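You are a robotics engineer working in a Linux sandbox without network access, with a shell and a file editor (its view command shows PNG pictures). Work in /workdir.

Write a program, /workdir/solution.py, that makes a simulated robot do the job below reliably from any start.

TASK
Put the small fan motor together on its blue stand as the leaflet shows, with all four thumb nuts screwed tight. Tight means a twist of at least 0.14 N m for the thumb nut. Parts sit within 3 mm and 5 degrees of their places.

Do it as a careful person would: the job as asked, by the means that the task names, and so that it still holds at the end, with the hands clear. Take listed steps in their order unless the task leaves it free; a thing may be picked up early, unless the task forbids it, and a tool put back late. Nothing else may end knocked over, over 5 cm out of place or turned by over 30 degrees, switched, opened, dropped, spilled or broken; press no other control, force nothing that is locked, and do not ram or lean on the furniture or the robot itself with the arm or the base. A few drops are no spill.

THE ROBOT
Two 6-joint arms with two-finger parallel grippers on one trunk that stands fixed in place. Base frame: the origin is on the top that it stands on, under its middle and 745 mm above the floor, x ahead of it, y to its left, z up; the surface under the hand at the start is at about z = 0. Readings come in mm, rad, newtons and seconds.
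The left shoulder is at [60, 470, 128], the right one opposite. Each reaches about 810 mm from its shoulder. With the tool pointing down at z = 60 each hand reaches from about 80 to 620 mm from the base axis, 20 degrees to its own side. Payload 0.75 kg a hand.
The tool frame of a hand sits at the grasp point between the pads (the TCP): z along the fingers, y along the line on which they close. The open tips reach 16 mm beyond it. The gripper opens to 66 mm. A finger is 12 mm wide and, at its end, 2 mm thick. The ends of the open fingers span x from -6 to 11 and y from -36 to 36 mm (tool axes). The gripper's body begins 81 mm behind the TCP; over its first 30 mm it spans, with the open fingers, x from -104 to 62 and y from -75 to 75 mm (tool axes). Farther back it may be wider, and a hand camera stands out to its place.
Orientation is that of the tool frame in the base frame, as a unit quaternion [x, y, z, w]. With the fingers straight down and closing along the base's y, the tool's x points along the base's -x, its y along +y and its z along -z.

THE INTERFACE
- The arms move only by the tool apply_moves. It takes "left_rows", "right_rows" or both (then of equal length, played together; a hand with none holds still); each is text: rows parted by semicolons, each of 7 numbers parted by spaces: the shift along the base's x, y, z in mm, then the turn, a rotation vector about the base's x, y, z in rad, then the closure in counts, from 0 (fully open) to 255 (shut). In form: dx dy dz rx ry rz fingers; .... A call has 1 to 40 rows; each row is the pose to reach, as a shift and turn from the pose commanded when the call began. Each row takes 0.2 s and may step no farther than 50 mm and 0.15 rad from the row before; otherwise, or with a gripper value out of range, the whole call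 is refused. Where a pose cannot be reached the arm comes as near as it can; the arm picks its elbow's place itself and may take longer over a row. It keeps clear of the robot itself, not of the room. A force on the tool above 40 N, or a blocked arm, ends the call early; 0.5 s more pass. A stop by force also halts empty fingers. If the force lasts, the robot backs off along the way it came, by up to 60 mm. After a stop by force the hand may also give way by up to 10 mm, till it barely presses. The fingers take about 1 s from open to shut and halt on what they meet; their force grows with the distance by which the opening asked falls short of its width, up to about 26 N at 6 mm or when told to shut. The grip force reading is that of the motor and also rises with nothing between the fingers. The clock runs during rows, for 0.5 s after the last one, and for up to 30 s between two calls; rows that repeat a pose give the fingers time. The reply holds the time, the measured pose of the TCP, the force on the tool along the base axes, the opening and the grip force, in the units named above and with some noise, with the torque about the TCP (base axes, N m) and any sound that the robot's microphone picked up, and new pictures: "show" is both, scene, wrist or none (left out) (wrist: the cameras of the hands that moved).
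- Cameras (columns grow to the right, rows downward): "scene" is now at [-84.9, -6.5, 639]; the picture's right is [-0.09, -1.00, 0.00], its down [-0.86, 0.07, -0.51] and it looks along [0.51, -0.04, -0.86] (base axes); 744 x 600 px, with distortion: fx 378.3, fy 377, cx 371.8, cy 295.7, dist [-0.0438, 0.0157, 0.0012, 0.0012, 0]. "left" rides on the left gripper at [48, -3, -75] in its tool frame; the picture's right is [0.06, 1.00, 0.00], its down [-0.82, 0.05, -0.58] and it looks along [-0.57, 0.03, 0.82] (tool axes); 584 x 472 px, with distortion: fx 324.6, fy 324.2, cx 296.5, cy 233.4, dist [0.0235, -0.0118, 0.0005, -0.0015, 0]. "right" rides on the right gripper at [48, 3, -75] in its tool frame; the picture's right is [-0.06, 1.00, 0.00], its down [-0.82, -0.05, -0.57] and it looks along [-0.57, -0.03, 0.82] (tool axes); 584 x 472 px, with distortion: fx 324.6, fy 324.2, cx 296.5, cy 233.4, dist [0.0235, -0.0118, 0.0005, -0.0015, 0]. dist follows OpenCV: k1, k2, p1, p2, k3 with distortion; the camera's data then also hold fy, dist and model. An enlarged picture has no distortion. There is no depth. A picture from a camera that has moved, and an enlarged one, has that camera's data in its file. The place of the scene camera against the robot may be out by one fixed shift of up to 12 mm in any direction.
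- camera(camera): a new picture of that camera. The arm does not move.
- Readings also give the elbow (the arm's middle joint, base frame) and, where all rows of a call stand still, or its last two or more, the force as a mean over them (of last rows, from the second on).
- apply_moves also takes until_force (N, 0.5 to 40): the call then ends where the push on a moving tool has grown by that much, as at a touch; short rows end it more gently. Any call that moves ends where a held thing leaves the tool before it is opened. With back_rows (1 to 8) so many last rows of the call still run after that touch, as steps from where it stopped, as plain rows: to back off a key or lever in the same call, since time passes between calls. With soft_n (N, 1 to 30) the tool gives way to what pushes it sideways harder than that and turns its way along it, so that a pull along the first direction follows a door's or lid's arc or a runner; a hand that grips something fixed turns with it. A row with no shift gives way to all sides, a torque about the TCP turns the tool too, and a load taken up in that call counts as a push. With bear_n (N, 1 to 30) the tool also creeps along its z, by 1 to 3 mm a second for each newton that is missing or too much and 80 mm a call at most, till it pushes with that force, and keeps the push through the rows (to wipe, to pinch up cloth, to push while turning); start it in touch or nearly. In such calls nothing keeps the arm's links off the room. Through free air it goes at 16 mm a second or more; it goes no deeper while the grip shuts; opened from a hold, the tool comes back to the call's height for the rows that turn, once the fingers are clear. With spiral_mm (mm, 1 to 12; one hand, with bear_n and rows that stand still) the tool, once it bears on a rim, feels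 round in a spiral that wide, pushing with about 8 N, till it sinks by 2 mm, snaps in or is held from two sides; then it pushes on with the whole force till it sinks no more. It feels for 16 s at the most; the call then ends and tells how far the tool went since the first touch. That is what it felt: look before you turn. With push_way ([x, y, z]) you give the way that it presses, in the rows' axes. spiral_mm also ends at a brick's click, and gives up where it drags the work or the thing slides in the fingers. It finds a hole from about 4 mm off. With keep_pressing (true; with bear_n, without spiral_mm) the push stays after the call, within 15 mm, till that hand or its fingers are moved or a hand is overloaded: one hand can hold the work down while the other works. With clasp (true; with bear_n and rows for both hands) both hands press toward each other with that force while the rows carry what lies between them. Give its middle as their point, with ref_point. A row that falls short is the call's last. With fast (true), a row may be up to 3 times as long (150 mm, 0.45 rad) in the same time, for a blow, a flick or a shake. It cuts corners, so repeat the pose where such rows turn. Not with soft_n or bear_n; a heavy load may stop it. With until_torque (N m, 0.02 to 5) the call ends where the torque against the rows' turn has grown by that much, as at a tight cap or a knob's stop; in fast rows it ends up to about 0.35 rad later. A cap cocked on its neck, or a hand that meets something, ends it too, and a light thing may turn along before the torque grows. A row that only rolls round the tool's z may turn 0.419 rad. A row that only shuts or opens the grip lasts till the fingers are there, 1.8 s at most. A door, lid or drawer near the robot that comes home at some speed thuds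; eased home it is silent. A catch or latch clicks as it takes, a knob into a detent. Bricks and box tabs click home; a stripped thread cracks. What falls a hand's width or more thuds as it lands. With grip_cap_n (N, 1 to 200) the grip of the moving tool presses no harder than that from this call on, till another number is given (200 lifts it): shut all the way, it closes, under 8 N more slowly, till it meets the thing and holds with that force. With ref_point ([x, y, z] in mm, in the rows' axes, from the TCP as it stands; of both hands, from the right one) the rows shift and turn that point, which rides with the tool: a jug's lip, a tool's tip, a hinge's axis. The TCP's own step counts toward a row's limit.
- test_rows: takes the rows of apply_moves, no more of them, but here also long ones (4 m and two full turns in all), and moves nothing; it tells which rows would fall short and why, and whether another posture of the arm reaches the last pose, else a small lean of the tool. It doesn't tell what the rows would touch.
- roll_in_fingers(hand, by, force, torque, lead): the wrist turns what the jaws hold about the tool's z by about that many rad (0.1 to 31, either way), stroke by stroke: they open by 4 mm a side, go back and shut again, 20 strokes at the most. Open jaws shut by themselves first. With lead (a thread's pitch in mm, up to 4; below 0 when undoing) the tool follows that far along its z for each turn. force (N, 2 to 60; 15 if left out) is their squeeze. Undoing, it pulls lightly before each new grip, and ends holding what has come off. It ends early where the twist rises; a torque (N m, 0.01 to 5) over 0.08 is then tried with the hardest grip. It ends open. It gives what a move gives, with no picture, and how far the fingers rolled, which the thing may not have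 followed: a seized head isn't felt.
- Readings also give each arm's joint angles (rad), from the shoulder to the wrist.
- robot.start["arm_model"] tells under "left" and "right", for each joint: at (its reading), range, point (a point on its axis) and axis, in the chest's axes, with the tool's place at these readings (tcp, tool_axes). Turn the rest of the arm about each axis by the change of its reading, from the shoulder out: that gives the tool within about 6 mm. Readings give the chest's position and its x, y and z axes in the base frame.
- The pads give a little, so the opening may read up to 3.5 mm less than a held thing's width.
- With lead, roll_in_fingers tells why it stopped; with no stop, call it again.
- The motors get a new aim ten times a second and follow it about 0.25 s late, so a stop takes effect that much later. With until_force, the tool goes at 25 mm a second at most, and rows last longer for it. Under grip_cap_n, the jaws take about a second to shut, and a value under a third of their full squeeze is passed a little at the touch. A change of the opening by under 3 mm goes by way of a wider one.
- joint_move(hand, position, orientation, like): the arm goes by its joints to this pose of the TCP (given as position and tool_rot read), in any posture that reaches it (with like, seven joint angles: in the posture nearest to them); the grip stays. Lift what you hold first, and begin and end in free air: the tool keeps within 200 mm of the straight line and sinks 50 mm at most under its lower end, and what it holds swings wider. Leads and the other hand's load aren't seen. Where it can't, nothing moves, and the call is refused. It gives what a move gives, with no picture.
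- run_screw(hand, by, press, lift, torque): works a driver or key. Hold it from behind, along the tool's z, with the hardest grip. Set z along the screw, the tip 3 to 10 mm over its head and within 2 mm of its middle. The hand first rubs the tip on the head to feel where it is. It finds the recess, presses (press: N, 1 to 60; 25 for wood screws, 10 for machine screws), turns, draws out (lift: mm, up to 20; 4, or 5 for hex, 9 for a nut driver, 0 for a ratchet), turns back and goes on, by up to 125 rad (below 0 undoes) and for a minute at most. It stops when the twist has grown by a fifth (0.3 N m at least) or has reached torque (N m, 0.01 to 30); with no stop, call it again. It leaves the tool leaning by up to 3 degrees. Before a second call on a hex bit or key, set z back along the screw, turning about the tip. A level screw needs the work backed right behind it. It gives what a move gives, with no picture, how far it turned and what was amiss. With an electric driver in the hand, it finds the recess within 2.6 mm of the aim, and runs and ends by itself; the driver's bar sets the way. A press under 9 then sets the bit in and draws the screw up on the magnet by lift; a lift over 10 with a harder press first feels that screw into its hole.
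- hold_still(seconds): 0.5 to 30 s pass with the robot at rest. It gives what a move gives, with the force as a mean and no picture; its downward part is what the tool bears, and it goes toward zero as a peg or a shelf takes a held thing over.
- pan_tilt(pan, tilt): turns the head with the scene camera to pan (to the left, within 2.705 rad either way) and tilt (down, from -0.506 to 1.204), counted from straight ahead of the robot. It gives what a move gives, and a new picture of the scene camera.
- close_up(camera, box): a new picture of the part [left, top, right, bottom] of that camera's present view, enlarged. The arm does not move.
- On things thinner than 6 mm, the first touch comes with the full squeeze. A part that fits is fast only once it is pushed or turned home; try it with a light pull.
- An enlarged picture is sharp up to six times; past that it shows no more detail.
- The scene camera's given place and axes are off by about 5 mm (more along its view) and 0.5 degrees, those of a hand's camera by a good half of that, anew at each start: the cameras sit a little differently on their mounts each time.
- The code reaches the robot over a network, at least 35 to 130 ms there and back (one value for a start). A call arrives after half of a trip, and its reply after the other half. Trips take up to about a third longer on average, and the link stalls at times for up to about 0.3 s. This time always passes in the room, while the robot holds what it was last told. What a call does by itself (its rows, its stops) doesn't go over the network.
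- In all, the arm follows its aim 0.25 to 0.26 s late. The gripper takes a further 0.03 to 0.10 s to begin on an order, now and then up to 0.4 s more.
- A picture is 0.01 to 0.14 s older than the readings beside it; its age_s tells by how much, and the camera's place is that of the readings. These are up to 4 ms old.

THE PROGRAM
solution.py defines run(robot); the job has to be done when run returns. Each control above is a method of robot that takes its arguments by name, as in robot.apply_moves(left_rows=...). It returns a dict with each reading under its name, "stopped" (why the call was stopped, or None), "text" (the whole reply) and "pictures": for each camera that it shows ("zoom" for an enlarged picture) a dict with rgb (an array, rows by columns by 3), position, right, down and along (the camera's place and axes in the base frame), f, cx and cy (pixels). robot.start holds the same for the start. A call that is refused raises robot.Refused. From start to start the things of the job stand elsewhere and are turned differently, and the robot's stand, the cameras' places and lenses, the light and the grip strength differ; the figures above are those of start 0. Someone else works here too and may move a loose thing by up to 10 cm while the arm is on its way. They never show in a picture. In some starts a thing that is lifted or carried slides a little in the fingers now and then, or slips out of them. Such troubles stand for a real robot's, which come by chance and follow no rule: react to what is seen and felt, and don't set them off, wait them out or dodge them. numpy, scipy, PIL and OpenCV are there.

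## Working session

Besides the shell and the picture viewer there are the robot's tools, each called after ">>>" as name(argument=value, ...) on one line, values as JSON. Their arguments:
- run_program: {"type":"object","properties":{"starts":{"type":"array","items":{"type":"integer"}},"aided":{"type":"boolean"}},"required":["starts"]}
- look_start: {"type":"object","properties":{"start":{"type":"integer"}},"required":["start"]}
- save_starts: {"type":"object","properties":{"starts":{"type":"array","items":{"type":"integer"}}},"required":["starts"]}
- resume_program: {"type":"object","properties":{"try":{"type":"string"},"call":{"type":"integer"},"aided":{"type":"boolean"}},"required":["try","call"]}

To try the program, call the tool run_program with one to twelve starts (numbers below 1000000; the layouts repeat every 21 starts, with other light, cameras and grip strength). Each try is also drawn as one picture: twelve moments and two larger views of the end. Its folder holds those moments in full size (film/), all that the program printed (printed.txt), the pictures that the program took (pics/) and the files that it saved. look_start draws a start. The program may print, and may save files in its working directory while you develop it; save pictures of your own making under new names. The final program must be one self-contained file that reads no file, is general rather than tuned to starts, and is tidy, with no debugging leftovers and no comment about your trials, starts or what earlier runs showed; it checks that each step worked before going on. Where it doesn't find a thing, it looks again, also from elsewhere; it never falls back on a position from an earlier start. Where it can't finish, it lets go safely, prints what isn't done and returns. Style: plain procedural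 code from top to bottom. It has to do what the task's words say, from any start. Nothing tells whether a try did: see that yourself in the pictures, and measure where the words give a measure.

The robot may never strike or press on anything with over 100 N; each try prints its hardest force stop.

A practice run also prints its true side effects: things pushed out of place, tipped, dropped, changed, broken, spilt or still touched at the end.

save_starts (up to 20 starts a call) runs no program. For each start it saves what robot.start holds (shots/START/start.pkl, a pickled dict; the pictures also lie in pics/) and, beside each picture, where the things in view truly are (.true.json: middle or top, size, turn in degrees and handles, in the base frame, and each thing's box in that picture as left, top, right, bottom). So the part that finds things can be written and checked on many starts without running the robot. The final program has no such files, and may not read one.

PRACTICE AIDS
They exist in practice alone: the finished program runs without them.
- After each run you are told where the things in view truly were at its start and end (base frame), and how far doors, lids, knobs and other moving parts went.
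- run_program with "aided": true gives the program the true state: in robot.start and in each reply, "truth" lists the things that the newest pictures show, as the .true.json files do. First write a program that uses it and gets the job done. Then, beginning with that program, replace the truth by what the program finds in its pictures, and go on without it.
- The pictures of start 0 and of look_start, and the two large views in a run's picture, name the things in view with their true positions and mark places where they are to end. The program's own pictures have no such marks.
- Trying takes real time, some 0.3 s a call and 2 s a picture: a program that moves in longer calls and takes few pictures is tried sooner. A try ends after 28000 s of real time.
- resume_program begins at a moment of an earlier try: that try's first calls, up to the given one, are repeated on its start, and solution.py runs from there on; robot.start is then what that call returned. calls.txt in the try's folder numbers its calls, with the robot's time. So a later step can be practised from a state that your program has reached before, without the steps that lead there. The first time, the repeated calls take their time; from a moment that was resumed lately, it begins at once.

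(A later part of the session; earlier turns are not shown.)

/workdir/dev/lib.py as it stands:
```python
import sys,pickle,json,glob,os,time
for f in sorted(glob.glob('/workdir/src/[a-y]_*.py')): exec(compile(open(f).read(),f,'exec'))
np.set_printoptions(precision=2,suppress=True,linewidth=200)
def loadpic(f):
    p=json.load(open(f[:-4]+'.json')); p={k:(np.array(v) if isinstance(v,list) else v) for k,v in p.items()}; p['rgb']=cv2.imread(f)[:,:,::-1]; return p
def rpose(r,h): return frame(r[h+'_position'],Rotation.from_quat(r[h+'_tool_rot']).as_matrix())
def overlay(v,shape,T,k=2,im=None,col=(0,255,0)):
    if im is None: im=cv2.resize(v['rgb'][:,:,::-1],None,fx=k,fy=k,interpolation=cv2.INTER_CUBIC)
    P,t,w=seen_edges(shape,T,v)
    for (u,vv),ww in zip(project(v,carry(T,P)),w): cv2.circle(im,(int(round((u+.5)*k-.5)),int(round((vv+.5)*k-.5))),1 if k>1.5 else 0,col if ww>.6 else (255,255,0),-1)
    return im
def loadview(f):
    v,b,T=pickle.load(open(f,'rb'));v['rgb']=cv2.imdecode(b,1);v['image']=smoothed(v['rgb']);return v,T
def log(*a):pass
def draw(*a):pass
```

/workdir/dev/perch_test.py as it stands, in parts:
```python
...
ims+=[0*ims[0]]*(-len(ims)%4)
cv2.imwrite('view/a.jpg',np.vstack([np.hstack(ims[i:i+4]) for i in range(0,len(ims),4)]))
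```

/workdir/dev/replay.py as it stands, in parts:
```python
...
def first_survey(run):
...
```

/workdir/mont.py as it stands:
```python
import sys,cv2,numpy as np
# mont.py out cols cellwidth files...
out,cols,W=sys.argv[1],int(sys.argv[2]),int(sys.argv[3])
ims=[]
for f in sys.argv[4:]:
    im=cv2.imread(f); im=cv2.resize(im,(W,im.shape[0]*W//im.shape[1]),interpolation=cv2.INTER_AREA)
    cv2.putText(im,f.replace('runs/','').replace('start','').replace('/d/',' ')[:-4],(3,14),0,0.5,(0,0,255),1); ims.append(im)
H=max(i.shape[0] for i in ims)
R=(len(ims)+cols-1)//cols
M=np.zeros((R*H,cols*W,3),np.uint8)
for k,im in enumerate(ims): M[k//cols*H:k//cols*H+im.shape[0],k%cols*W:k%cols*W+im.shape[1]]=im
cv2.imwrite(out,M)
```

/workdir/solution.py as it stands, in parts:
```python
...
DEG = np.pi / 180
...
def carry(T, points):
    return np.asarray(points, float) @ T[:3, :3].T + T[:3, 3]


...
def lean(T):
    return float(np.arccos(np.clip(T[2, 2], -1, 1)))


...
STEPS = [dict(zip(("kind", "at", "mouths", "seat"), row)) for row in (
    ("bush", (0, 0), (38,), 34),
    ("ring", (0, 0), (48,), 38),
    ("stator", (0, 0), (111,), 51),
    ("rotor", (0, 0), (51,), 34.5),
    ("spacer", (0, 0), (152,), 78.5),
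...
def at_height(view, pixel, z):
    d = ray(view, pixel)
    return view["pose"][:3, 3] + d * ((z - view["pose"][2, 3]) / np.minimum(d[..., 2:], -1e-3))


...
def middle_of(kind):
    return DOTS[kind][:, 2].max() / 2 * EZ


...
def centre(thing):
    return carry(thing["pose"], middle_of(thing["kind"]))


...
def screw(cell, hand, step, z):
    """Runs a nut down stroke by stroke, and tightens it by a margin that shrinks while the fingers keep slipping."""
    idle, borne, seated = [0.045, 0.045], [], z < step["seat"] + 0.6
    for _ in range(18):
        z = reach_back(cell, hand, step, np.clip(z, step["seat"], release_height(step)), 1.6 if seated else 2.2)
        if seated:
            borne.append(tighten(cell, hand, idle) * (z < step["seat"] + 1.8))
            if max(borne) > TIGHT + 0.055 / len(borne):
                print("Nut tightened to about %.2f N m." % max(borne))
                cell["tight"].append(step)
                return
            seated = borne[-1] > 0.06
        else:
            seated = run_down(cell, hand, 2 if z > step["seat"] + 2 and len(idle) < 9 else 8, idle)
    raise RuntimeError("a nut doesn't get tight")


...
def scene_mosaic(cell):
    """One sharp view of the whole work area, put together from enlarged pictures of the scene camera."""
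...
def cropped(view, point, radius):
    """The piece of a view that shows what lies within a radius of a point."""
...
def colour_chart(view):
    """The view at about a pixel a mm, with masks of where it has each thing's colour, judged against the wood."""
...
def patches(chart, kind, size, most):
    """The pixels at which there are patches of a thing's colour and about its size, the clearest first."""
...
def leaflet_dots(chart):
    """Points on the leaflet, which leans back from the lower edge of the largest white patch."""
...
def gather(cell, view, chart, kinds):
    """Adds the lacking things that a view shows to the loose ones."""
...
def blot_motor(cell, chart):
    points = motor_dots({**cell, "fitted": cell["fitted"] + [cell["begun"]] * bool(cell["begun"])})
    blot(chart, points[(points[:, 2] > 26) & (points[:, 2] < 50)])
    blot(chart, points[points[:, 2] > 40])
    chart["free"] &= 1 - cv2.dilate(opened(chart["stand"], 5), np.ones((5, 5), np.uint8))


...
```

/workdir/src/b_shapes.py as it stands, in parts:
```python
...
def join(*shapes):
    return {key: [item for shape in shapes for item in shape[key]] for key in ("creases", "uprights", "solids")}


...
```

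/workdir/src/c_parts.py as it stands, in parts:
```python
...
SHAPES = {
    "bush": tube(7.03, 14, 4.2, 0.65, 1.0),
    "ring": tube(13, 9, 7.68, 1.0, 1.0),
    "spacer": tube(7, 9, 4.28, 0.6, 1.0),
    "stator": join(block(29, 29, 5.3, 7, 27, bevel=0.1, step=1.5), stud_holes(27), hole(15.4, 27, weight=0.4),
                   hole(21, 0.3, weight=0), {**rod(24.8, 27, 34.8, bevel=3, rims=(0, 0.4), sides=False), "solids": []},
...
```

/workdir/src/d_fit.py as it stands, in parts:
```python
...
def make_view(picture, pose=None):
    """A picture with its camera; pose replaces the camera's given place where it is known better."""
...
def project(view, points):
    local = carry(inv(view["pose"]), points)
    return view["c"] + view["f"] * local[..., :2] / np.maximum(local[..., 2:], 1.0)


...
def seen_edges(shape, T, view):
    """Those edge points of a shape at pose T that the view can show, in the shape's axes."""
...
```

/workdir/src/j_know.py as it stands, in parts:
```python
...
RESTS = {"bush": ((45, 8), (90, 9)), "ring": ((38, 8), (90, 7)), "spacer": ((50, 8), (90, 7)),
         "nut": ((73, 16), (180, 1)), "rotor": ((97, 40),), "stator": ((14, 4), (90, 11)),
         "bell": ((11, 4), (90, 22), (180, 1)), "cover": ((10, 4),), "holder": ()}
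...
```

```bash
cd /workdir && sed -n '1375,1445p' runs/048_start513/calls.txt | awk '{printf "%s:%s:%s ", $1,$2,substr($4,1,1)}' | cut -c1-900; echo; sed -n '1456,1535p' runs/048_start513/calls.txt | awk '{printf "%s:%s:%s ", $1,$2,substr($4,1,1)}'; echo; ls runs/048_start513/pics/*.png | sed 's/.*\///; s/_.*//' | sort -n | awk '$1>1370 && $1<1700' | paste -sd' '; cat runs/048_start513/pics/$(ls runs/048_start513/pics | grep json | tail -1) | tr -d ' \n' | cut -c1-400
```

```text
1375:1783.8:a 1376:1784.6:a 1377:1785.6:a 1378:1787.0:a 1379:1788.9:a 1380:1793.0:a 1381:1793.1:c 1382:1793.3:c 1383:1793.4:c 1384:1793.6:c 1385:1793.8:c 1386:1793.9:c 1387:1794.1:c 1388:1794.2:c 1389:1794.4:c 1390:1794.6:c 1391:1794.7:c 1392:1794.9:c 1393:1795.0:c 1394:1795.2:c 1395:1795.3:c 1396:1795.6:c 1397:1807.8:a 1398:1807.9:c 1399:1813.7:a 1400:1813.8:c 1401:1814.0:c 1402:1814.1:c 1403:1814.3:c 1404:1814.5:c 1405:1814.6:c 1406:1814.8:c 1407:1814.9:c 1408:1815.1:c 1409:1815.2:c 1410:1815.4:c 1411:1815.6:c 1412:1815.7:c 1413:1815.9:c 1414:1816.0:c 1415:1816.3:c 1416:1828.1:a 1417:1828.2:c 1418:1832.8:a 1419:1832.9:c 1420:1835.4:a 1421:1836.2:j 1422:1841.6:a 1423:1841.8:c 1424:1841.9:c 1425:1842.1:c 1426:1842.2:c 1427:1842.4:c 1428:1842.6:c 1429:1842.7:c 1430:1842.9:c 1431:1843.0:c 1432:1843.2:c 1433:1843.4:c 1434:1843.5:c 1435:1843.7:c 1436:1843.8:c 1437:1844.0:c 1438:1844.2:c 1439

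1456:1866.2:c 1457:1866.4:c 1458:1879.0:a 1459:1879.2:c 1460:1884.4:a 1461:1884.5:c 1462:1885.7:a 1463:1886.6:a 1464:1888.4:a 1465:1888.5:c 1466:1891.5:a 1467:1894.3:a 1468:1897.2:a 1469:1900.0:a 1470:1902.9:a 1471:1904.7:a 1472:1904.8:c 1473:1906.4:a 1474:1908.2:a 1475:1908.4:c 1476:1911.3:a 1477:1914.2:a 1478:1916.0:a 1479:1916.1:c 1480:1917.5:a 1481:1919.1:a 1482:1919.2:c 1483:1923.1:a 1484:1923.9:j 1485:1927.5:a 1486:1927.6:c 1487:1929.1:a 1488:1931.9:a 1489:1933.8:a 1490:1935.6:a 1491:1936.6:a 1492:1938.0:a 1493:1939.7:a 1494:1944.6:a 1495:1944.7:c 1496:1944.9:c 1497:1945.0:c 1498:1945.2:c 1499:1945.4:c 1500:1945.5:c 1501:1945.7:c 1502:1945.8:c 1503:1946.0:c 1504:1946.1:c 1505:1946.3:c 1506:1946.5:c 1507:1946.6:c 1508:1946.8:c 1509:1946.9:c 1510:1947.2:c 1511:1957.2:a 1512:1957.3:c 1513:1965.0:a 1514:1969.8:a 1515:1969.9:c 1516:1977.3:a 1517:1977.4:c 1518:1983.2:a 1519:1983.3:c 1520:1989.1:a 1521:1989.2:c 1522:1996.8:a 1523:1997.0:c 1524:2001.6:a 1525:2001.7:c 1526:2008.0:a 1527:2008.1:c 1528:2014.1:a 1529:2018.7:a 1530:2018.8:c 1531:2023.7:a 1532:2023.8:c 1533:2024.0:c 1534:2024.2:c 1535:2024.3:c 
1382 1414 1444 1445 1446 1447 1448 1449 1450 1451 1452 1453 1454 1455 1456 1457 1458 1459 1461 1463 1464 1465 1466 1467 1468 1469 1470 1471 1472 1473 1474 1475 1476 1477 1478 1480 1482 1487 1488 1489 1490 1491 1492 1493 1494 1495 1496 1497 1498 1499 1500 1501 1502 1504 1506 1507 1508 1509 1510 1511 1512 1513 1514 1515 1516 1517 1518 1519 1520 1521 1523 1525 1529 1536 1539 1543 1546 1550 1560 1561 1562 1563 1564 1565 1566 1567 1568 1569 1570 1571 1572 1573 1574 1575 1577 1580 1582 1584 1586 1588 1590 1592 1595 1597 1598 1599 1600 1601 1602 1603 1604 1605 1606 1607 1608 1609 1610 1611 1612 1615 1618 1621 1623 1624 1625 1626 1627 1628 1629 1630 1631 1632 1633 1634 1635 1636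 1637 1638 1640 1643 1646 1648 1649 1650 1651 1652 1653 1654 1655 1656 1657 1658 1659 1660 1661 1662 1663 1665 1668 1670 1672 1675 1677 1679 1682 1684 1685 1686 1687 1688 1689 1690 1691 1692 1693 1694 1695 1696 1697 1698 1699
{"position":[328.4,-11.4,239.6],"right":[-0.9697,-0.2357,-0.0636],"down":[-0.2286,0.7847,0.5762],"along":[-0.0859,0.5733,-0.8148],"f":483.0,"cx":366.7,"cy":345.2,"age_s":0.109}
```

```bash
cd /workdir && sed -n '1,9p;34,123p' src/p_survey.py | grep -v "# DEV"
```

```text
# ---------------------------------------------------------------- surveying the table

# The things in the order in which they are looked for, and how wide and how clear a patch of colour each makes.
PATCHES = {"stator": (50, 0.03), "cover": (80, 0.5), "bell": (56, 0.4), "holder": (30, 0.5), "nut": (20, 0.07),
           "bush": (14, 0.5), "spacer": (14, 0.45), "rotor": (28, 0.35), "ring": (26, 0.5)}
HEAD_POSES = ((0.0, 0.8), (0.0, 1.0), (0.3, 0.85), (-0.3, 0.85))
WORK_AREA = np.array(list(itertools.product((45, 700), (-480, 560), (0, 40))), float)


    rgb = view["rgb"][low[1]:high[1], low[0]:high[0]]
    return {"rgb": rgb, "image": smoothed(rgb), "c": view["c"] - low,
            **{key: view[key] for key in ("f", "pose", "screens", "height doubt")}}


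def colour_chart(view):
    """The view at about a pixel a mm, with masks of where it has each thing's colour, judged against the wood."""
    shrink = view["f"] / norm(at_height(view, np.divide(view["rgb"].shape[1::-1], 2), 0) - view["pose"][:3, 3])
    rgb = cv2.resize(view["rgb"], None, fx=1 / shrink, fy=1 / shrink, interpolation=cv2.INTER_AREA)
    r, g, b = cv2.split(np.log(smoothed(rgb) + 4))
    wood = (r > g) & (g > b + 0.15) & (g < b + 0.6)
    red, yellow, light = (v - np.median(v[wood] if wood.any() else v) for v in (r - g, g - b, g))
    grey, copper = yellow < -0.15, (red > 0.22) & (yellow > 0.45 * red) & (yellow < 2 * red)
    chart = {"rgb": rgb, "f": view["f"] / shrink, "c": (view["c"] + 0.5) / shrink - 0.5, "pose": view["pose"],
             "stand": (yellow < -0.33) & (red < -0.22), "leaflet": grey & (light > 0), "stator": copper, "bush": copper,
             "cover": grey & (light < -0.35), "bell": grey, "rotor": yellow < -0.12, "ring": yellow < -0.07,
             "nut": (yellow > 0.4) & (yellow > 2.2 * red), "spacer": (red > 0.35) & (yellow < 0.3 * red),
             "holder": (red > 0.07) & (red < 0.3) & (yellow < 2 * red), "strange": np.hypot(red, yellow) > 0.14}
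    chart["odd"] = chart["strange"] | (np.abs(light - cv2.blur(light, (41, 41))) > 0.3)
    floor = at_height(chart, np.dstack(np.meshgrid(np.r_[2:r.shape[1]:4], np.r_[2:r.shape[0]:4])), 20)
    free = ((floor > WORK_AREA[0]) & (floor < WORK_AREA[-1])).all(2)
    free &= ~hidden(floor.reshape(-1, 3), view["pose"][:3, 3], view["screens"]).reshape(free.shape)
    chart["free"] = cv2.resize(np.uint8(free), r.shape[::-1], interpolation=cv2.INTER_NEAREST)
    for at in SHOULDER.values():
        blot(chart, OWN_DOTS[np.linalg.norm(OWN_DOTS - at, axis=1) < 200])
    return chart


def blot(chart, points):
    """Marks what a thing covers in the chart as accounted for."""
    points = points[carry(inv(chart["pose"]), points)[:, 2] > 20]
    if len(points):
        hull = cv2.convexHull(project(chart, points).astype(np.int32))
        cv2.fillConvexPoly(chart["free"], hull, 0)
        cv2.polylines(chart["free"], [hull], True, 0, 3)


def opened(mask, size):
    return cv2.morphologyEx(np.uint8(mask), cv2.MORPH_OPEN, np.ones((size, size), np.uint8))


def patches(chart, kind, size, most):
    """The pixels at which there are patches of a thing's colour and about its size, the clearest first."""
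    labels = cv2.connectedComponents(np.uint8(chart[kind]))[1]
    core = opened(chart[kind], int(1.6 * size))
    too_large = cv2.dilate(core, np.ones((size, size), np.uint8)) * np.isin(labels, labels[core > 0])
    mask = np.float32(chart[kind] * chart["free"] * (1 - 0.8 * too_large))
    heat, pixels = cv2.blur(mask, (size, size)) - cv2.blur(mask, (2 * size, 2 * size)), []
    while len(pixels) < most and heat.max() > 0.05:
        pixels.append(cv2.minMaxLoc(heat)[3])
        cv2.circle(heat, pixels[-1], int(0.85 * size), 0, -1)
    return pixels


def stands_out(chart, kind, T):
    """By how much more of a thing's outline than of its surroundings has the thing's colour."""
    inside = np.zeros_like(chart["free"])
    points = DOTS[kind][DOTS[kind][:, 2] < 50]
    cv2.fillConvexPoly(inside, cv2.convexHull(project(chart, carry(T, points)).astype(np.int32)), 1)
    around = (cv2.dilate(inside, np.ones((13, 13), np.uint8)) - inside) * chart["free"]
    return chart[kind][inside > 0].sum() / (inside.sum() + 1) - chart[kind][around > 0].sum() / (around.sum() + 1)


def mistrust(cell, thing):
    """How much less a find counts for where a closer look has shown nothing before."""
    return 0.06 * sum(other["kind"] == thing["kind"] and apart(thing, other) < 30 for other in cell["mistakes"])


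def make_out(cell, view, chart, kind, by_colour):
    """The lacking things of a kind that a view shows. One that hasn't its own colour must show its shape very well."""
    found, count, (size, clearness) = [], lacking(cell, kind), PATCHES[kind]
    for pixel in patches(chart, kind if by_colour else "odd", size, count + 14) if count else []:
        if sum(thing["agreement"] > SURE for thing in found) < count:
            point, doubt = at_height(chart, pixel, 22), 36 if kind == "rotor" else 6 + size / 4
            near = cropped(view, point, 1.3 * extent(kind) + 2 * doubt)
            T, agreement = recognise(cell, kind, near, point, doubt, 0.65)
            thing = {"kind": kind, "pose": T}
            agreement -= mistrust(cell, thing)
            credible = stands_out(chart, kind, T) > clearness if by_colour else agreement > 0.6
            stud = kind == "rotor" and lean(T) < 1 and norm((T - cell["stand"])[:2, 3]) < 70
            found.append({**thing, "agreement": agreement * (credible and not stud)})
            found = [a for a in found
                     if not any(b["agreement"] > a["agreement"] and apart(a, b) < 0.7 * size for b in found)]
    found.sort(key=lambda thing: -thing["agreement"])
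    found = [thing for thing in found if thing["agreement"] > LIKELY][:count]
    for thing in found:
        blot(chart, carry(thing["pose"], DOTS[kind]))
    return found
```

```bash
cd /workdir && cat > dev/top.py <<'E'
import sys,json,glob,numpy as np,cv2
# top.py run first1 first2 ... -> top-down mosaics from 15 tiles
d='runs/%s/pics/'%sys.argv[1];out=[]
X,Y=np.meshgrid(np.r_[660:40:-1.],np.r_[480:-420:-1.],indexing='ij');P=np.dstack([X,Y,0*X+15])
for first in map(int,sys.argv[2:]):
    im=np.zeros((*X.shape,3),np.uint8)
    for k in range(first,first+15):
        j=json.load(open(d+'%d_zoom.json'%k));a=cv2.imread(d+'%d_zoom.png'%k)
        Q=(P-j['position'])@np.array([j['right'],j['down'],j['along']]).T
        u=(Q[...,0]/Q[...,2]*j['f']+j['cx']).astype('f');v=(Q[...,1]/Q[...,2]*j['f']+j['cy']).astype('f')
        m=(u>0)&(v>0)&(u<a.shape[1]-1)&(v<a.shape[0]-1);im[m]=cv2.remap(cv2.blur(a,(2,2)),u,v,1)[m]
    cv2.putText(im,str(first),(10,30),0,1,(0,0,255),2);out.append(cv2.resize(im,None,fx=.72,fy=.72,interpolation=3))
if len(out)%2: out.append(0*out[0])
cv2.imwrite('view/a.jpg',np.vstack([np.hstack(out[i:i+2]) for i in range(0,len(out),2)]))
E
python3 dev/top.py 048_start513 1444 1463 1506 1560; cd runs/048_start513/pics; python3 /workdir/mont.py /workdir/view/b.jpg 6 200 {1461,1480,1482,1523,1546,1550,1577,1580,1582,1584,1615,1618}_zoom.png
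```

```text
(no output)
```

View /workdir/view/a.jpg

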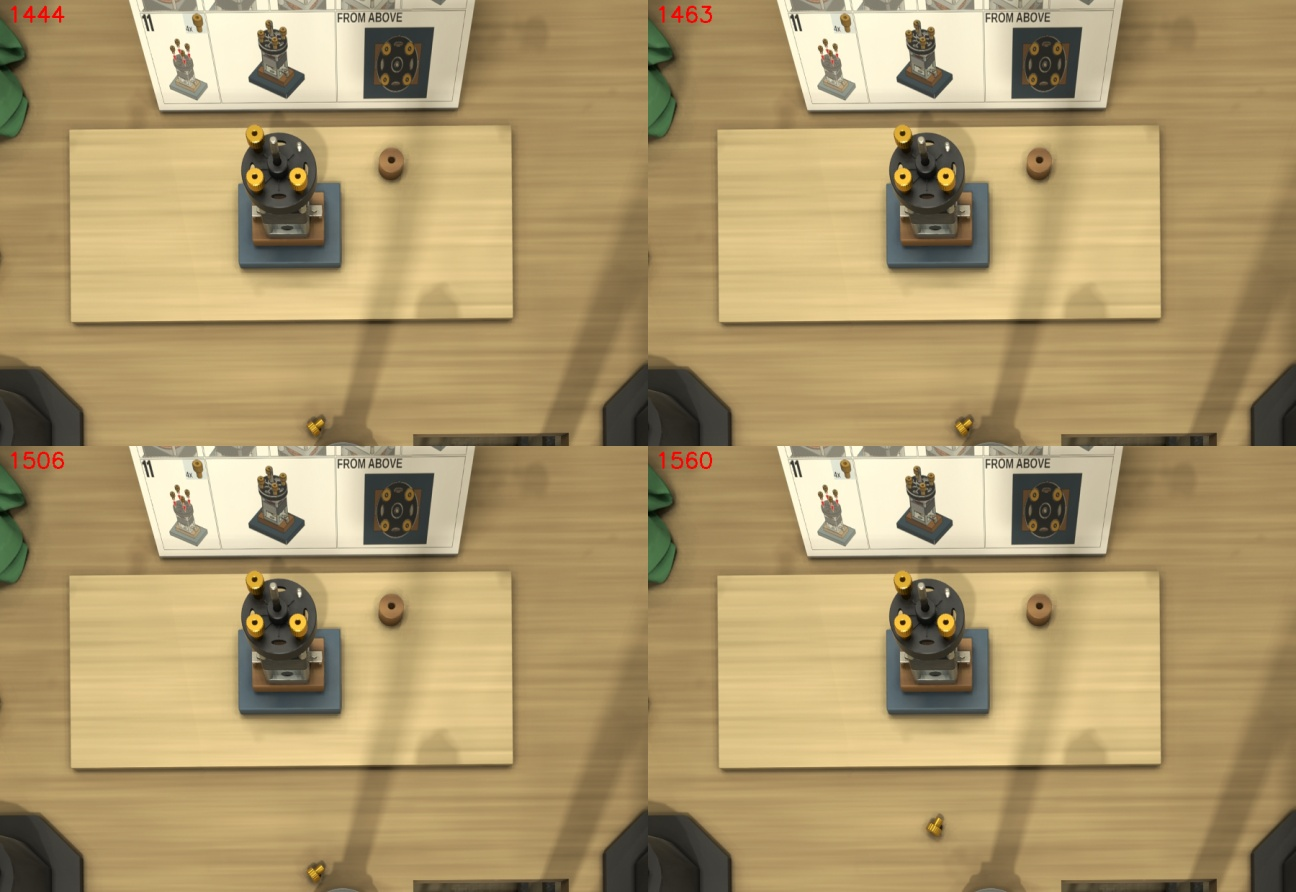

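View /workdir/view/b.jpg

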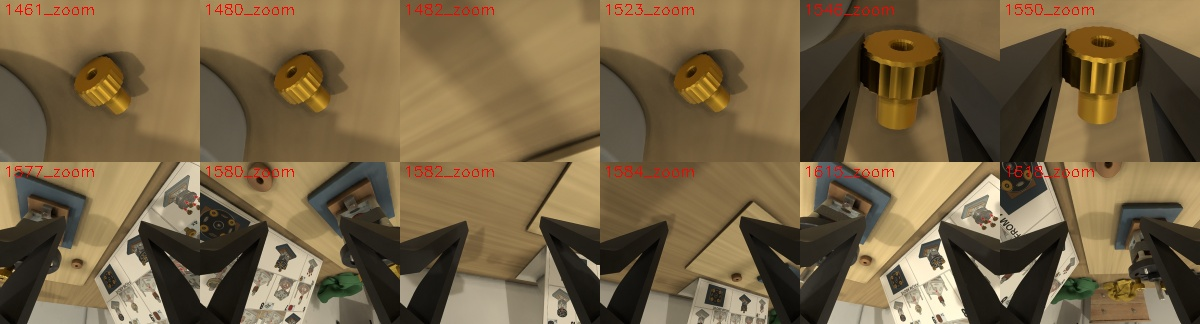

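```bash
cd /workdir && cat dev/sur4.py | cut -c1-220; sed -n '/^def lacking/,/^def follow_stand/p' src/p_survey.py | grep -v "# DEV" | head -40; sed -n '10,33p' src/p_survey.py; ls runs/048_start513/pics | sort -n | head -12 | paste -sd' '
```

```text
# colour-blind test: blank one kind's colour mask, or hide that kind and see whether something false is taken
exec(open('/workdir/dev/replay.py').read())
_g=gather;KEEP={}
def gather(cell,view,chart,kinds):
    KEEP.update(view=view,chart={**chart,'free':chart['free'].copy()});_g(cell,view,chart,kinds)
for d in sorted(sum([glob.glob('/workdir/runs/%s'%p) for p in sys.argv[1:]],[])):
    t0=time.time();cell=first_survey(d);out=['%.0fs'%(time.time()-t0),[k for k in PATCHES if lacking(cell,k)]]
    for kind in PARTS:
        real=[t for t in cell['loose'] if t['kind']==kind]
        c={**cell,'loose':[t for t in cell['loose'] if t['kind']!=kind]}
        ch={**KEEP['chart'],'free':KEEP['chart']['free'].copy(),kind:KEEP['chart'][kind]&False}
        _g(c,KEEP['view'],ch,[kind]);got=[t for t in c['loose'] if t['kind']==kind]
        miss=sum(all(apart(r,g)>4 for g in got) for r in real)
        if miss: out.append('miss %s x%d'%(kind,miss))
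        c={**cell,'loose':[t for t in cell['loose'] if t['kind']!=kind]};ch={**KEEP['chart'],'free':KEEP['chart']['free'].copy()}
        for r in real: blot(ch,carry(r['pose'],DOTS[kind]))
        t0=time.time();_g(c,KEEP['view'],ch,[kind]);out.append('%.0f'%(time.time()-t0))
        out+=['FALSE %s %.2f %s'%(kind,g['agreement'],centre(g)[:2].astype(int)) for g in c['loose'] if g['kind']==kind and all(apart(r,g)>6 for r in real)]
    print(d[-12:],*out,flush=True)
def lacking(cell, kind):
    """How many things of a kind are neither on the motor nor known to lie somewhere."""
    known = sum(thing["kind"] == kind for thing in cell["fitted"] + cell["loose"])
    return max(1, sum(step["kind"] == kind for step in STEPS)) - known


def gather(cell, view, chart, kinds):
    """Adds the lacking things that a view shows to the loose ones."""
    for points in [cell["leaflet"]] + [carry(thing["pose"], DOTS[thing["kind"]]) for thing in cell["loose"]]:
        blot(chart, points)
    for by_colour, kind in itertools.product((True, False), kinds):
        cell["loose"] += [thing for thing in make_out(cell, behind_motor(cell, view), chart, kind, by_colour)
                          if all(apart(thing, other) > 10 for other in cell["loose"])]


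def blot_motor(cell, chart):
    points = motor_dots({**cell, "fitted": cell["fitted"] + [cell["begun"]] * bool(cell["begun"])})
    blot(chart, points[(points[:, 2] > 26) & (points[:, 2] < 50)])
    blot(chart, points[points[:, 2] > 40])
    chart["free"] &= 1 - cv2.dilate(opened(chart["stand"], 5), np.ones((5, 5), np.uint8))


def follow_stand(cell):
def scene_mosaic(cell):
    """One sharp view of the whole work area, put together from enlarged pictures of the scene camera."""
    lens, f = cell["scene"], 1700.0
    size = np.array(lens["rgb"].shape[1::-1])
    corners = project(lens, WORK_AREA)
    low, high = corners.min(0).clip(1), np.minimum(corners.max(0), size - 1)
    tile = size * lens["f"] / f
    c = (lens["c"] - low) * f / lens["f"]
    rgb = np.zeros((*((high - low) * f / lens["f"]).astype(int)[::-1], 3), np.uint8)
    columns, rows = (np.linspace(a, b - t, int((b - a) / t / 0.95) + 1) for a, b, t in zip(low, high, tile))
    for corner in itertools.product(columns, rows):
        picture = ask(cell, "close_up", camera="scene", box=np.r_[corner, corner + tile].tolist())["pictures"]["zoom"]
        k, pixels = f / picture["f"], np.ascontiguousarray(picture["rgb"])
        M = np.array([[k, 0, c[0] - k * picture["cx"]], [0, k, c[1] - k * picture["cy"]]])
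        cv2.warpAffine(pixels, M, rgb.shape[1::-1], rgb, borderMode=cv2.BORDER_TRANSPARENT)
    return {"rgb": rgb, "f": f, "c": c, "pose": lens["pose"], "screens": [], "height doubt": 1.5}


def cropped(view, point, radius):
    """The piece of a view that shows what lies within a radius of a point."""
    half = view["f"] * radius / carry(inv(view["pose"]), point)[2]
    size = np.array(view["rgb"].shape[1::-1])
    low = np.clip(project(view, point) - half, 0, size - 32).astype(int)
    high = np.clip(project(view, point) + half, low + 32, size).astype(int)
000_left.json 000_left.png 000_right.json 000_right.png 000_scene.json 000_scene.png 003_scene.json 003_scene.png 004_zoom.json 004_zoom.png 005_zoom.json 005_zoom.png
```

```bash
cd /workdir && cat dev/replay.py | cut -c1-240; cat > dev/sur5.py <<'E'
# sur5.py run first... : why is a nut not found in the mosaics that begin at these pictures
exec(open('/workdir/dev/replay.py').read())
d='/workdir/runs/'+sys.argv[1]
cell=first_survey(d);cell['fitted']=STEPS[:12];cell['loose']=[t for t in cell['loose'] if t['kind']=='holder']
import json
def pic(k):
    j=json.load(open(d+'/pics/%03d_zoom.json'%k));j['rgb']=cv2.imread(d+'/pics/%03d_zoom.png'%k)[:,:,::-1];return j
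_rec=recognise;_so=stands_out
def recognise(cell,kind,view,point,doubt,enough=.75):
    T,a=_rec(cell,kind,view,point,doubt,enough)
    if a>.33: print('  ',kind,point[:2],'->',carry(T,middle_of(kind)),'%.2f lean %.0f'%(a,lean(T)/DEG),'out %.2f'%_so(chart,kind,T))
    return T,a
for first in map(int,sys.argv[2:]):
    it=itertools.count(first);ask=lambda cell,control,**a:{'pictures':{'zoom':pic(next(it))}}
    view=scene_mosaic(cell);chart=colour_chart(view);blot_motor(cell,chart);cell['leaflet']=leaflet_dots(chart)
    print(first,[at_height(chart,p,22)[:2].astype(int).tolist() for p in patches(chart,'nut',20,4)])
    pickle.dump((cropped(view,np.array([130,80,10.]),60),{k:cell[k] for k in('stand','board','fitted')}),open('/tmp/nut%d.pkl'%first,'wb'))
    c={**cell,'loose':list(cell['loose'])};gather(c,view,chart,['nut']);print([(t['kind'],centre(t)) for t in c['loose']])
E
python3 dev/sur5.py 048_start513 1506 1560 1597 2>&1 | tail -40 | cut -c1-150; cmp solution.py dev/final_048.py
```

```text
exec(open('/workdir/dev/lib.py').read())
def first_survey(run):
    "replays the first survey of a run from its pictures"
    F=sorted(glob.glob(run+'/pics/*.png'),key=lambda f:int(os.path.basename(f).split('_')[0]))
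    F=iter([f for f in F if not os.path.basename(f).startswith('000')])
    global ask,log_survey,check_empty
    def ask(cell,control,**a): p=loadpic(next(F));return {'pictures':{'zoom':p,'scene':p}}
    def log_survey(cell,chart): cell['chart']=chart
    def check_empty(*a): pass
    cell={"fitted": [], "loose": [], "failed grips": [],"begun": None, "tight": [], "shaft": np.zeros(2),"mistakes":[],"head poses":itertools.cycle(HEAD_POSES)}
    survey(cell);return cell
   nut [64.85 42.43] -> [63.64 44.61 11.04] 0.39 lean 175 out 0.40
   nut [71.85 33.21] -> [70.07 40.75  8.44] 0.35 lean 83 out 0.82
   nut [54.25 41.14] -> [63.63 44.61 11.07] 0.39 lean 175 out 0.40
   nut [71.22 37.61] -> [66.24 46.32  8.65] 0.50 lean 75 out 0.47
   nut [  50.79 -300.63] -> [  49.93 -297.34    8.82] 0.43 lean 72 out 0.00
   nut [61.08 42.23] -> [63.65 44.61 11.01] 0.38 lean 175 out 0.40
   nut [  50.82 -278.42] -> [  49.92 -286.2     8.67] 0.40 lean 76 out 0.00
   nut [  46.02 -240.35] -> [  49.59 -241.39    8.7 ] 0.39 lean 77 out 0.00
   nut [  51.01 -110.6 ] -> [  53.   -104.89    8.77] 0.38 lean 78 out 0.00
   nut [  53.93 -234.91] -> [  49.57 -231.05    8.77] 0.48 lean 79 out 0.00
   nut [ 206.89 -214.  ] -> [ 219.01 -218.05   16.4 ] 0.35 lean 73 out 0.00
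[('holder', array([429.4 , -61.29,  17.26]))]
1560 [[126, 80], [138, 76], [373, 546], [211, 553]]
   nut [138.12  76.74] -> [134.8   80.97   8.81] 0.34 lean 80 out 0.81
   nut [355.74 546.54] -> [358.24 565.32   8.85] 0.34 lean 75 out 0.12
   nut [594.41 525.17] -> [598.87 521.41   8.79] 0.34 lean 83 out 0.09
   nut [571.75 502.89] -> [599.57 518.76   8.8 ] 0.38 lean 75 out 0.10
   nut [122.55  80.07] -> [134.06  81.26   9.21] 0.52 lean 87 out 0.80
   nut [  50.79 -300.63] -> [  49.94 -297.35    8.81] 0.43 lean 72 out 0.00
   nut [135.11  78.07] -> [134.8   80.97   8.82] 0.35 lean 80 out 0.81
   nut [  50.82 -278.42] -> [  49.94 -286.19    8.68] 0.41 lean 76 out 0.00
   nut [  46.02 -240.35] -> [  53.25 -249.56    8.67] 0.47 lean 79 out 0.00
   nut [  51.01 -110.6 ] -> [  53.   -105.      8.78] 0.38 lean 76 out 0.00
   nut [  53.93 -234.91] -> [  49.57 -230.97    8.77] 0.49 lean 79 out 0.00
[('holder', array([429.4 , -61.29,  17.26]))]
1597 [[126, 80], [138, 76], [373, 546], [211, 553]]
   nut [126.21  80.42] -> [131.67  84.04   8.71] 0.36 lean 67 out 0.54
   nut [138.12  76.74] -> [134.8   80.98   8.81] 0.34 lean 80 out 0.80
   nut [355.74 546.54] -> [358.18 565.34   8.87] 0.33 lean 76 out 0.12
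   nut [594.41 525.17] -> [598.87 521.49   8.77] 0.34 lean 83 out 0.09
   nut [571.75 502.89] -> [599.47 518.73   8.79] 0.38 lean 75 out 0.10
   nut [122.55  80.07] -> [134.03  81.25   9.25] 0.55 lean 87 out 0.80
   nut [  50.79 -300.63] -> [  49.92 -297.36    8.81] 0.43 lean 72 out 0.00
   nut [135.11  78.07] -> [134.79  80.97   8.85] 0.35 lean 80 out 0.80
   nut [  50.82 -278.42] -> [  49.92 -286.2     8.67] 0.40 lean 76 out 0.00
   nut [  46.02 -240.35] -> [  49.59 -241.4     8.73] 0.38 lean 77 out 0.00
   nut [  51.01 -110.6 ] -> [  53.02 -104.77    8.8 ] 0.36 lean 81 out 0.00
   nut [  53.93 -234.91] -> [  49.62 -230.97    8.77] 0.49 lean 80 out 0.00
   nut [ 206.89 -214.  ] -> [ 218.79 -218.02   16.39] 0.33 lean 74 out 0.00
[('holder', array([429.4 , -61.29,  17.26]))]
```

```bash
cd /workdir && python3 - <<'E'
import json,glob
for s in (7,16):
  for f in glob.glob('/workdir/shots/%d/pics/*.true.json'%s):
    print(s,[(t['centre'],t['tilt'],t['foot_top_z']) for t in json.load(open(f))['things'] if 'nut' in t['name'] and t['tilt']>20])
E
head -c 1200 dev/lib.py; cat > dev/nut90.py <<'E'
exec(open('/workdir/dev/lib.py').read())
ims=[]
for first in (1560,1597):
  view,cell=pickle.load(open('/tmp/nut%d.pkl'%first,'rb'));cell['loose']=[]
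  for rests in (((73,16),(180,1)),((73,16),(90,16),(180,1))):
    RESTS['nut']=rests
    for p in ((126,80,22),(138,76,22)):
        T,a=recognise(cell,'nut',view,np.array(p,float),11,.65);print(first,len(rests),p,carry(T,middle_of('nut')),'%.2f lean %.0f'%(a,lean(T)/DEG))
        k=3;im=cv2.resize(view['rgb'][:,:,::-1],None,fx=k,fy=k,interpolation=cv2.INTER_CUBIC)
        for u,v in project(view,carry(T,seen_edges(SHAPES['nut'],T,view)[0])): cv2.circle(im,(int((u+.5)*k),int((v+.5)*k)),1,(0,255,0),-1)
        h=im.shape[0]//2;ims.append(im[h-160:h+140,h-150:h+150])
cv2.imwrite('/workdir/view/a.jpg',np.hstack(ims[:4]))
E
python3 dev/nut90.py
```

```text
7 [([216.0, -115.0, 9.0], 74, [-8.0, 25.0])]
7 [([216.0, -115.0, 9.0], 74, [-8.0, 25.0])]
7 [([216.0, -115.0, 9.0], 74, [-8.0, 25.0])]
16 [([122.0, 147.0, 9.0], 72, [-8.0, 26.0])]
16 [([122.0, 147.0, 9.0], 72, [-8.0, 26.0])]
16 [([122.0, 147.0, 9.0], 72, [-8.0, 26.0])]
import sys,pickle,json,glob,os,time
for f in sorted(glob.glob('/workdir/src/[a-y]_*.py')): exec(compile(open(f).read(),f,'exec'))
np.set_printoptions(precision=2,suppress=True,linewidth=200)
def loadpic(f):
    p=json.load(open(f[:-4]+'.json')); p={k:(np.array(v) if isinstance(v,list) else v) for k,v in p.items()}; p['rgb']=cv2.imread(f)[:,:,::-1]; return p
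def rpose(r,h): return frame(r[h+'_position'],Rotation.from_quat(r[h+'_tool_rot']).as_matrix())
def overlay(v,shape,T,k=2,im=None,col=(0,255,0)):
    if im is None: im=cv2.resize(v['rgb'][:,:,::-1],None,fx=k,fy=k,interpolation=cv2.INTER_CUBIC)
    P,t,w=seen_edges(shape,T,v)
    for (u,vv),ww in zip(project(v,carry(T,P)),w): cv2.circle(im,(int(round((u+.5)*k-.5)),int(round((vv+.5)*k-.5))),1 if k>1.5 else 0,col if ww>.6 else (255,255,0),-1)
    return im
def loadview(f):
    v,b,T=pickle.load(open(f,'rb'));v['rgb']=cv2.imdecode(b,1);v['image']=smoothed(v['rgb']);return v,T
def log(*a):pass
def draw(*a):pass
1560 2 (126, 80, 22) [134.77  80.96   8.9 ] 0.35 lean 80
1560 2 (138, 76, 22) [134.8   80.97   8.81] 0.34 lean 80
1560 3 (126, 80, 22) [133.51  81.07  10.62] 0.58 lean 89
1560 3 (138, 76, 22) [133.48  81.06  10.65] 0.60 lean 89
1597 2 (126, 80, 22) [134.32  81.68   8.75] 0.32 lean 69
1597 2 (138, 76, 22) [134.79  80.98   8.84] 0.34 lean 80
1597 3 (126, 80, 22) [133.48  81.06  10.65] 0.59 lean 89
1597 3 (138, 76, 22) [133.48  81.02  10.6 ] 0.62 lean 89
```

View /workdir/view/a.jpg

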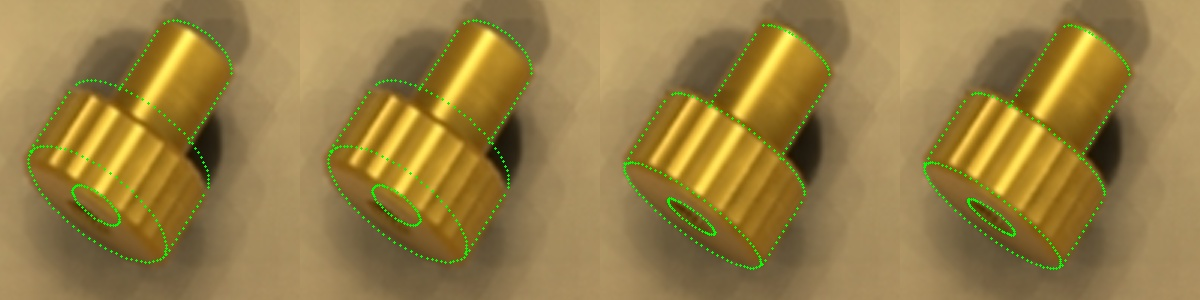

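```bash
cd /workdir && cat > dev/srch.py <<'E'
exec(open('/workdir/dev/replay.py').read())
d='/workdir/runs/048_start513'
cell=first_survey(d);cell['fitted']=STEPS[:12];cell['loose']=[t for t in cell['loose'] if t['kind']=='holder']
F=sorted(glob.glob(d+'/pics/*.png'),key=lambda f:int(os.path.basename(f).split('_')[0]))
P=[(int(os.path.basename(f).split('_')[0]),f,json.load(open(f[:-3]+'json'))) for f in F]
P=[p for p in P if 1575<p[0]<1960 and p[2]['position'][2]<500]
ins=[i for i,p in enumerate(P) if p[2]['f']>500][:9]
os.system('python3 /workdir/mont.py /workdir/view/a.jpg 9 150 '+' '.join(P[i][1] for i in ins))
for i in ins:
    view=make_view(loadpic(P[i-1][1]));chart=colour_chart(view);blot_motor(cell,chart)
    c={**cell,'loose':list(cell['loose'])};gather(c,view,chart,['nut']);v=make_view(loadpic(P[i][1]))
    print(P[i-1][0],P[i][0],at_height(v,np.array([292,237.]),10)[:2].astype(int),[(centre(t).astype(int),round(float(t['agreement']),2)) for t in c['loose'][1:]],flush=True)
E
python3 dev/srch.py; sed -n '/^def clearance/,/^def eased/p' src/h_room.py | head -40; sed -n '/^def pose_cost/,/^def /p' src/i_plan.py src/h_room.py; grep -n "OWN_DOTS" -A4 src/h_room.py | head -14
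```

```text
1592 1595 [139  55] []
1618 1621 [372 616] []
1643 1646 [598 521] [(array([588, 556,   9]), 0.42)]
1679 1682 [376 606] [(array([346, 566,   9]), 0.47)]
1714 1717 [139  62] [(array([128,  87,   8]), 0.62)]
1740 1743 [600 527] [(array([579, 543,   7]), 0.48)]
1775 1778 [393 566] [(array([355, 627,  12]), 0.47)]
1811 1814 [139  61] [(array([128,  87,   8]), 0.6)]
1913 1916 [138  60] [(array([134,  78,   8]), 0.62)]
def clearance(cell, hand, T, q, width, points, load=None):
    """The least room between the points or the floor and the arm's lower parts, with a load (kind, grip)."""
    wrist = carry(T, -HAND_LENGTH * EZ)
    elbow = SHOULDER[hand] + UPPER_ARM * rot(SIDE[hand] * q[0] * EZ) @ rot((q[1] + CROOK) * EY)[:, 2]
    high = points[points[:, 2] > min(wrist[2], elbow[2]) - 70] - wrist
    along = unit(elbow - wrist)
    gaps = [np.linalg.norm(high - (high @ along).clip(0, FOREARM)[:, None] * along, axis=1).min(initial=99) - 40]
    corners = carry(T, BODY_CORNERS)
    gaps.append((corners[:, 2] - floor_at(cell, corners, 8)).min() - 2)
    local = carry(inv(T), points)
    near = local[(np.abs(local - [-24, 0, -110]) < [116, 117, 157]).all(1)]
    gaps += [np.maximum(low - near, near - high).max(1).min(initial=99) - 3 for low, high in BODY]
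    near[:, 1] = np.abs(near[:, 1]) - width / 2
    gaps.append((near @ FINGER[:, :3].T - FINGER[:, 3]).max(1).min(initial=99))
    if load:
        part, local = PARTS[load[0]], carry(inv(load[1]), local)
        beside = np.hypot(local[:, 0], local[:, 1]) - part["radius"]
        gaps.append(np.maximum(beside, np.abs(local[:, 2] - part["height"] / 2) - part["height"] / 2).min())
        gaps.append(carry(T @ load[1], DOTS[load[0]])[:, 2].min() - BOARD_TOP)
    return min(gaps)


def load_of(cell, hand):
    return cell[hand]["holds"] and (cell[hand]["holds"], cell[hand]["grip"])


def eased(hand, path):
def pose_cost(cell, hand, T, width, points, slant=0.0, margin=0.0, graze=0.0):
    """How awkward and tight a pose is; infinite where it can't be had with the slant and graze that are allowed."""
    wrist = carry(T, -HAND_LENGTH * EZ) - SHOULDER[hand]
    if norm(wrist) > 615 + 220 * slant or norm(wrist[:2]) < 135:
        return np.inf
    q, needed = posture_for(cell, hand, T)
    if needed > slant or (q < LOWEST).any() or (q > HIGHEST).any():
        return np.inf
    room = clearance(cell, hand, T, q, width, points) - margin
    if room < 0.5 - graze:
        return np.inf
    tight = 60 / (np.clip(room, 0.5, 15) + 1) - 3.75 + 60 * max(0, 0.5 - room)
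    awkward = 10 * needed / DEG + 12 * max(0, 1 - q[2]) + 60 * max(0, 0.55 - q[4]) + 3 * q[3] ** 2 + 0.4 * q[5] ** 2
    return tight + awkward


def plain_grasp(kind, tilt, turn=0.0):
21:OWN_DOTS = np.vstack([[0, 0, z] + (50 if z < 30 else 32) * AROUND for z in range(10, 620, 18)]
22-                     + [[*at[:2], z] + r * AROUND for at in SHOULDER.values()
23-                        for z, r in ((20, 105), (60, 75), (100, 75), (140, 75), (170, 40))])
24-# What a part can lie on at the motor: what has to be fitted for it, half its length and width, and its height.
25-LEDGES = ((None, 54.7, 69.7, 15.8), (None, 31.7, 47.8, 30.2), (None, 29, 29, 38), ("stator", 27, 27, 83),
--
54:    return np.vstack([OWN_DOTS, cell["leaflet"], cell["heaps"], motor_dots(cell)]
55-                     + [carry(thing["pose"], DOTS[thing["kind"]]) for thing in cell["loose"] if thing is not but])
56-
57-
58-def tip_corners(width):
```

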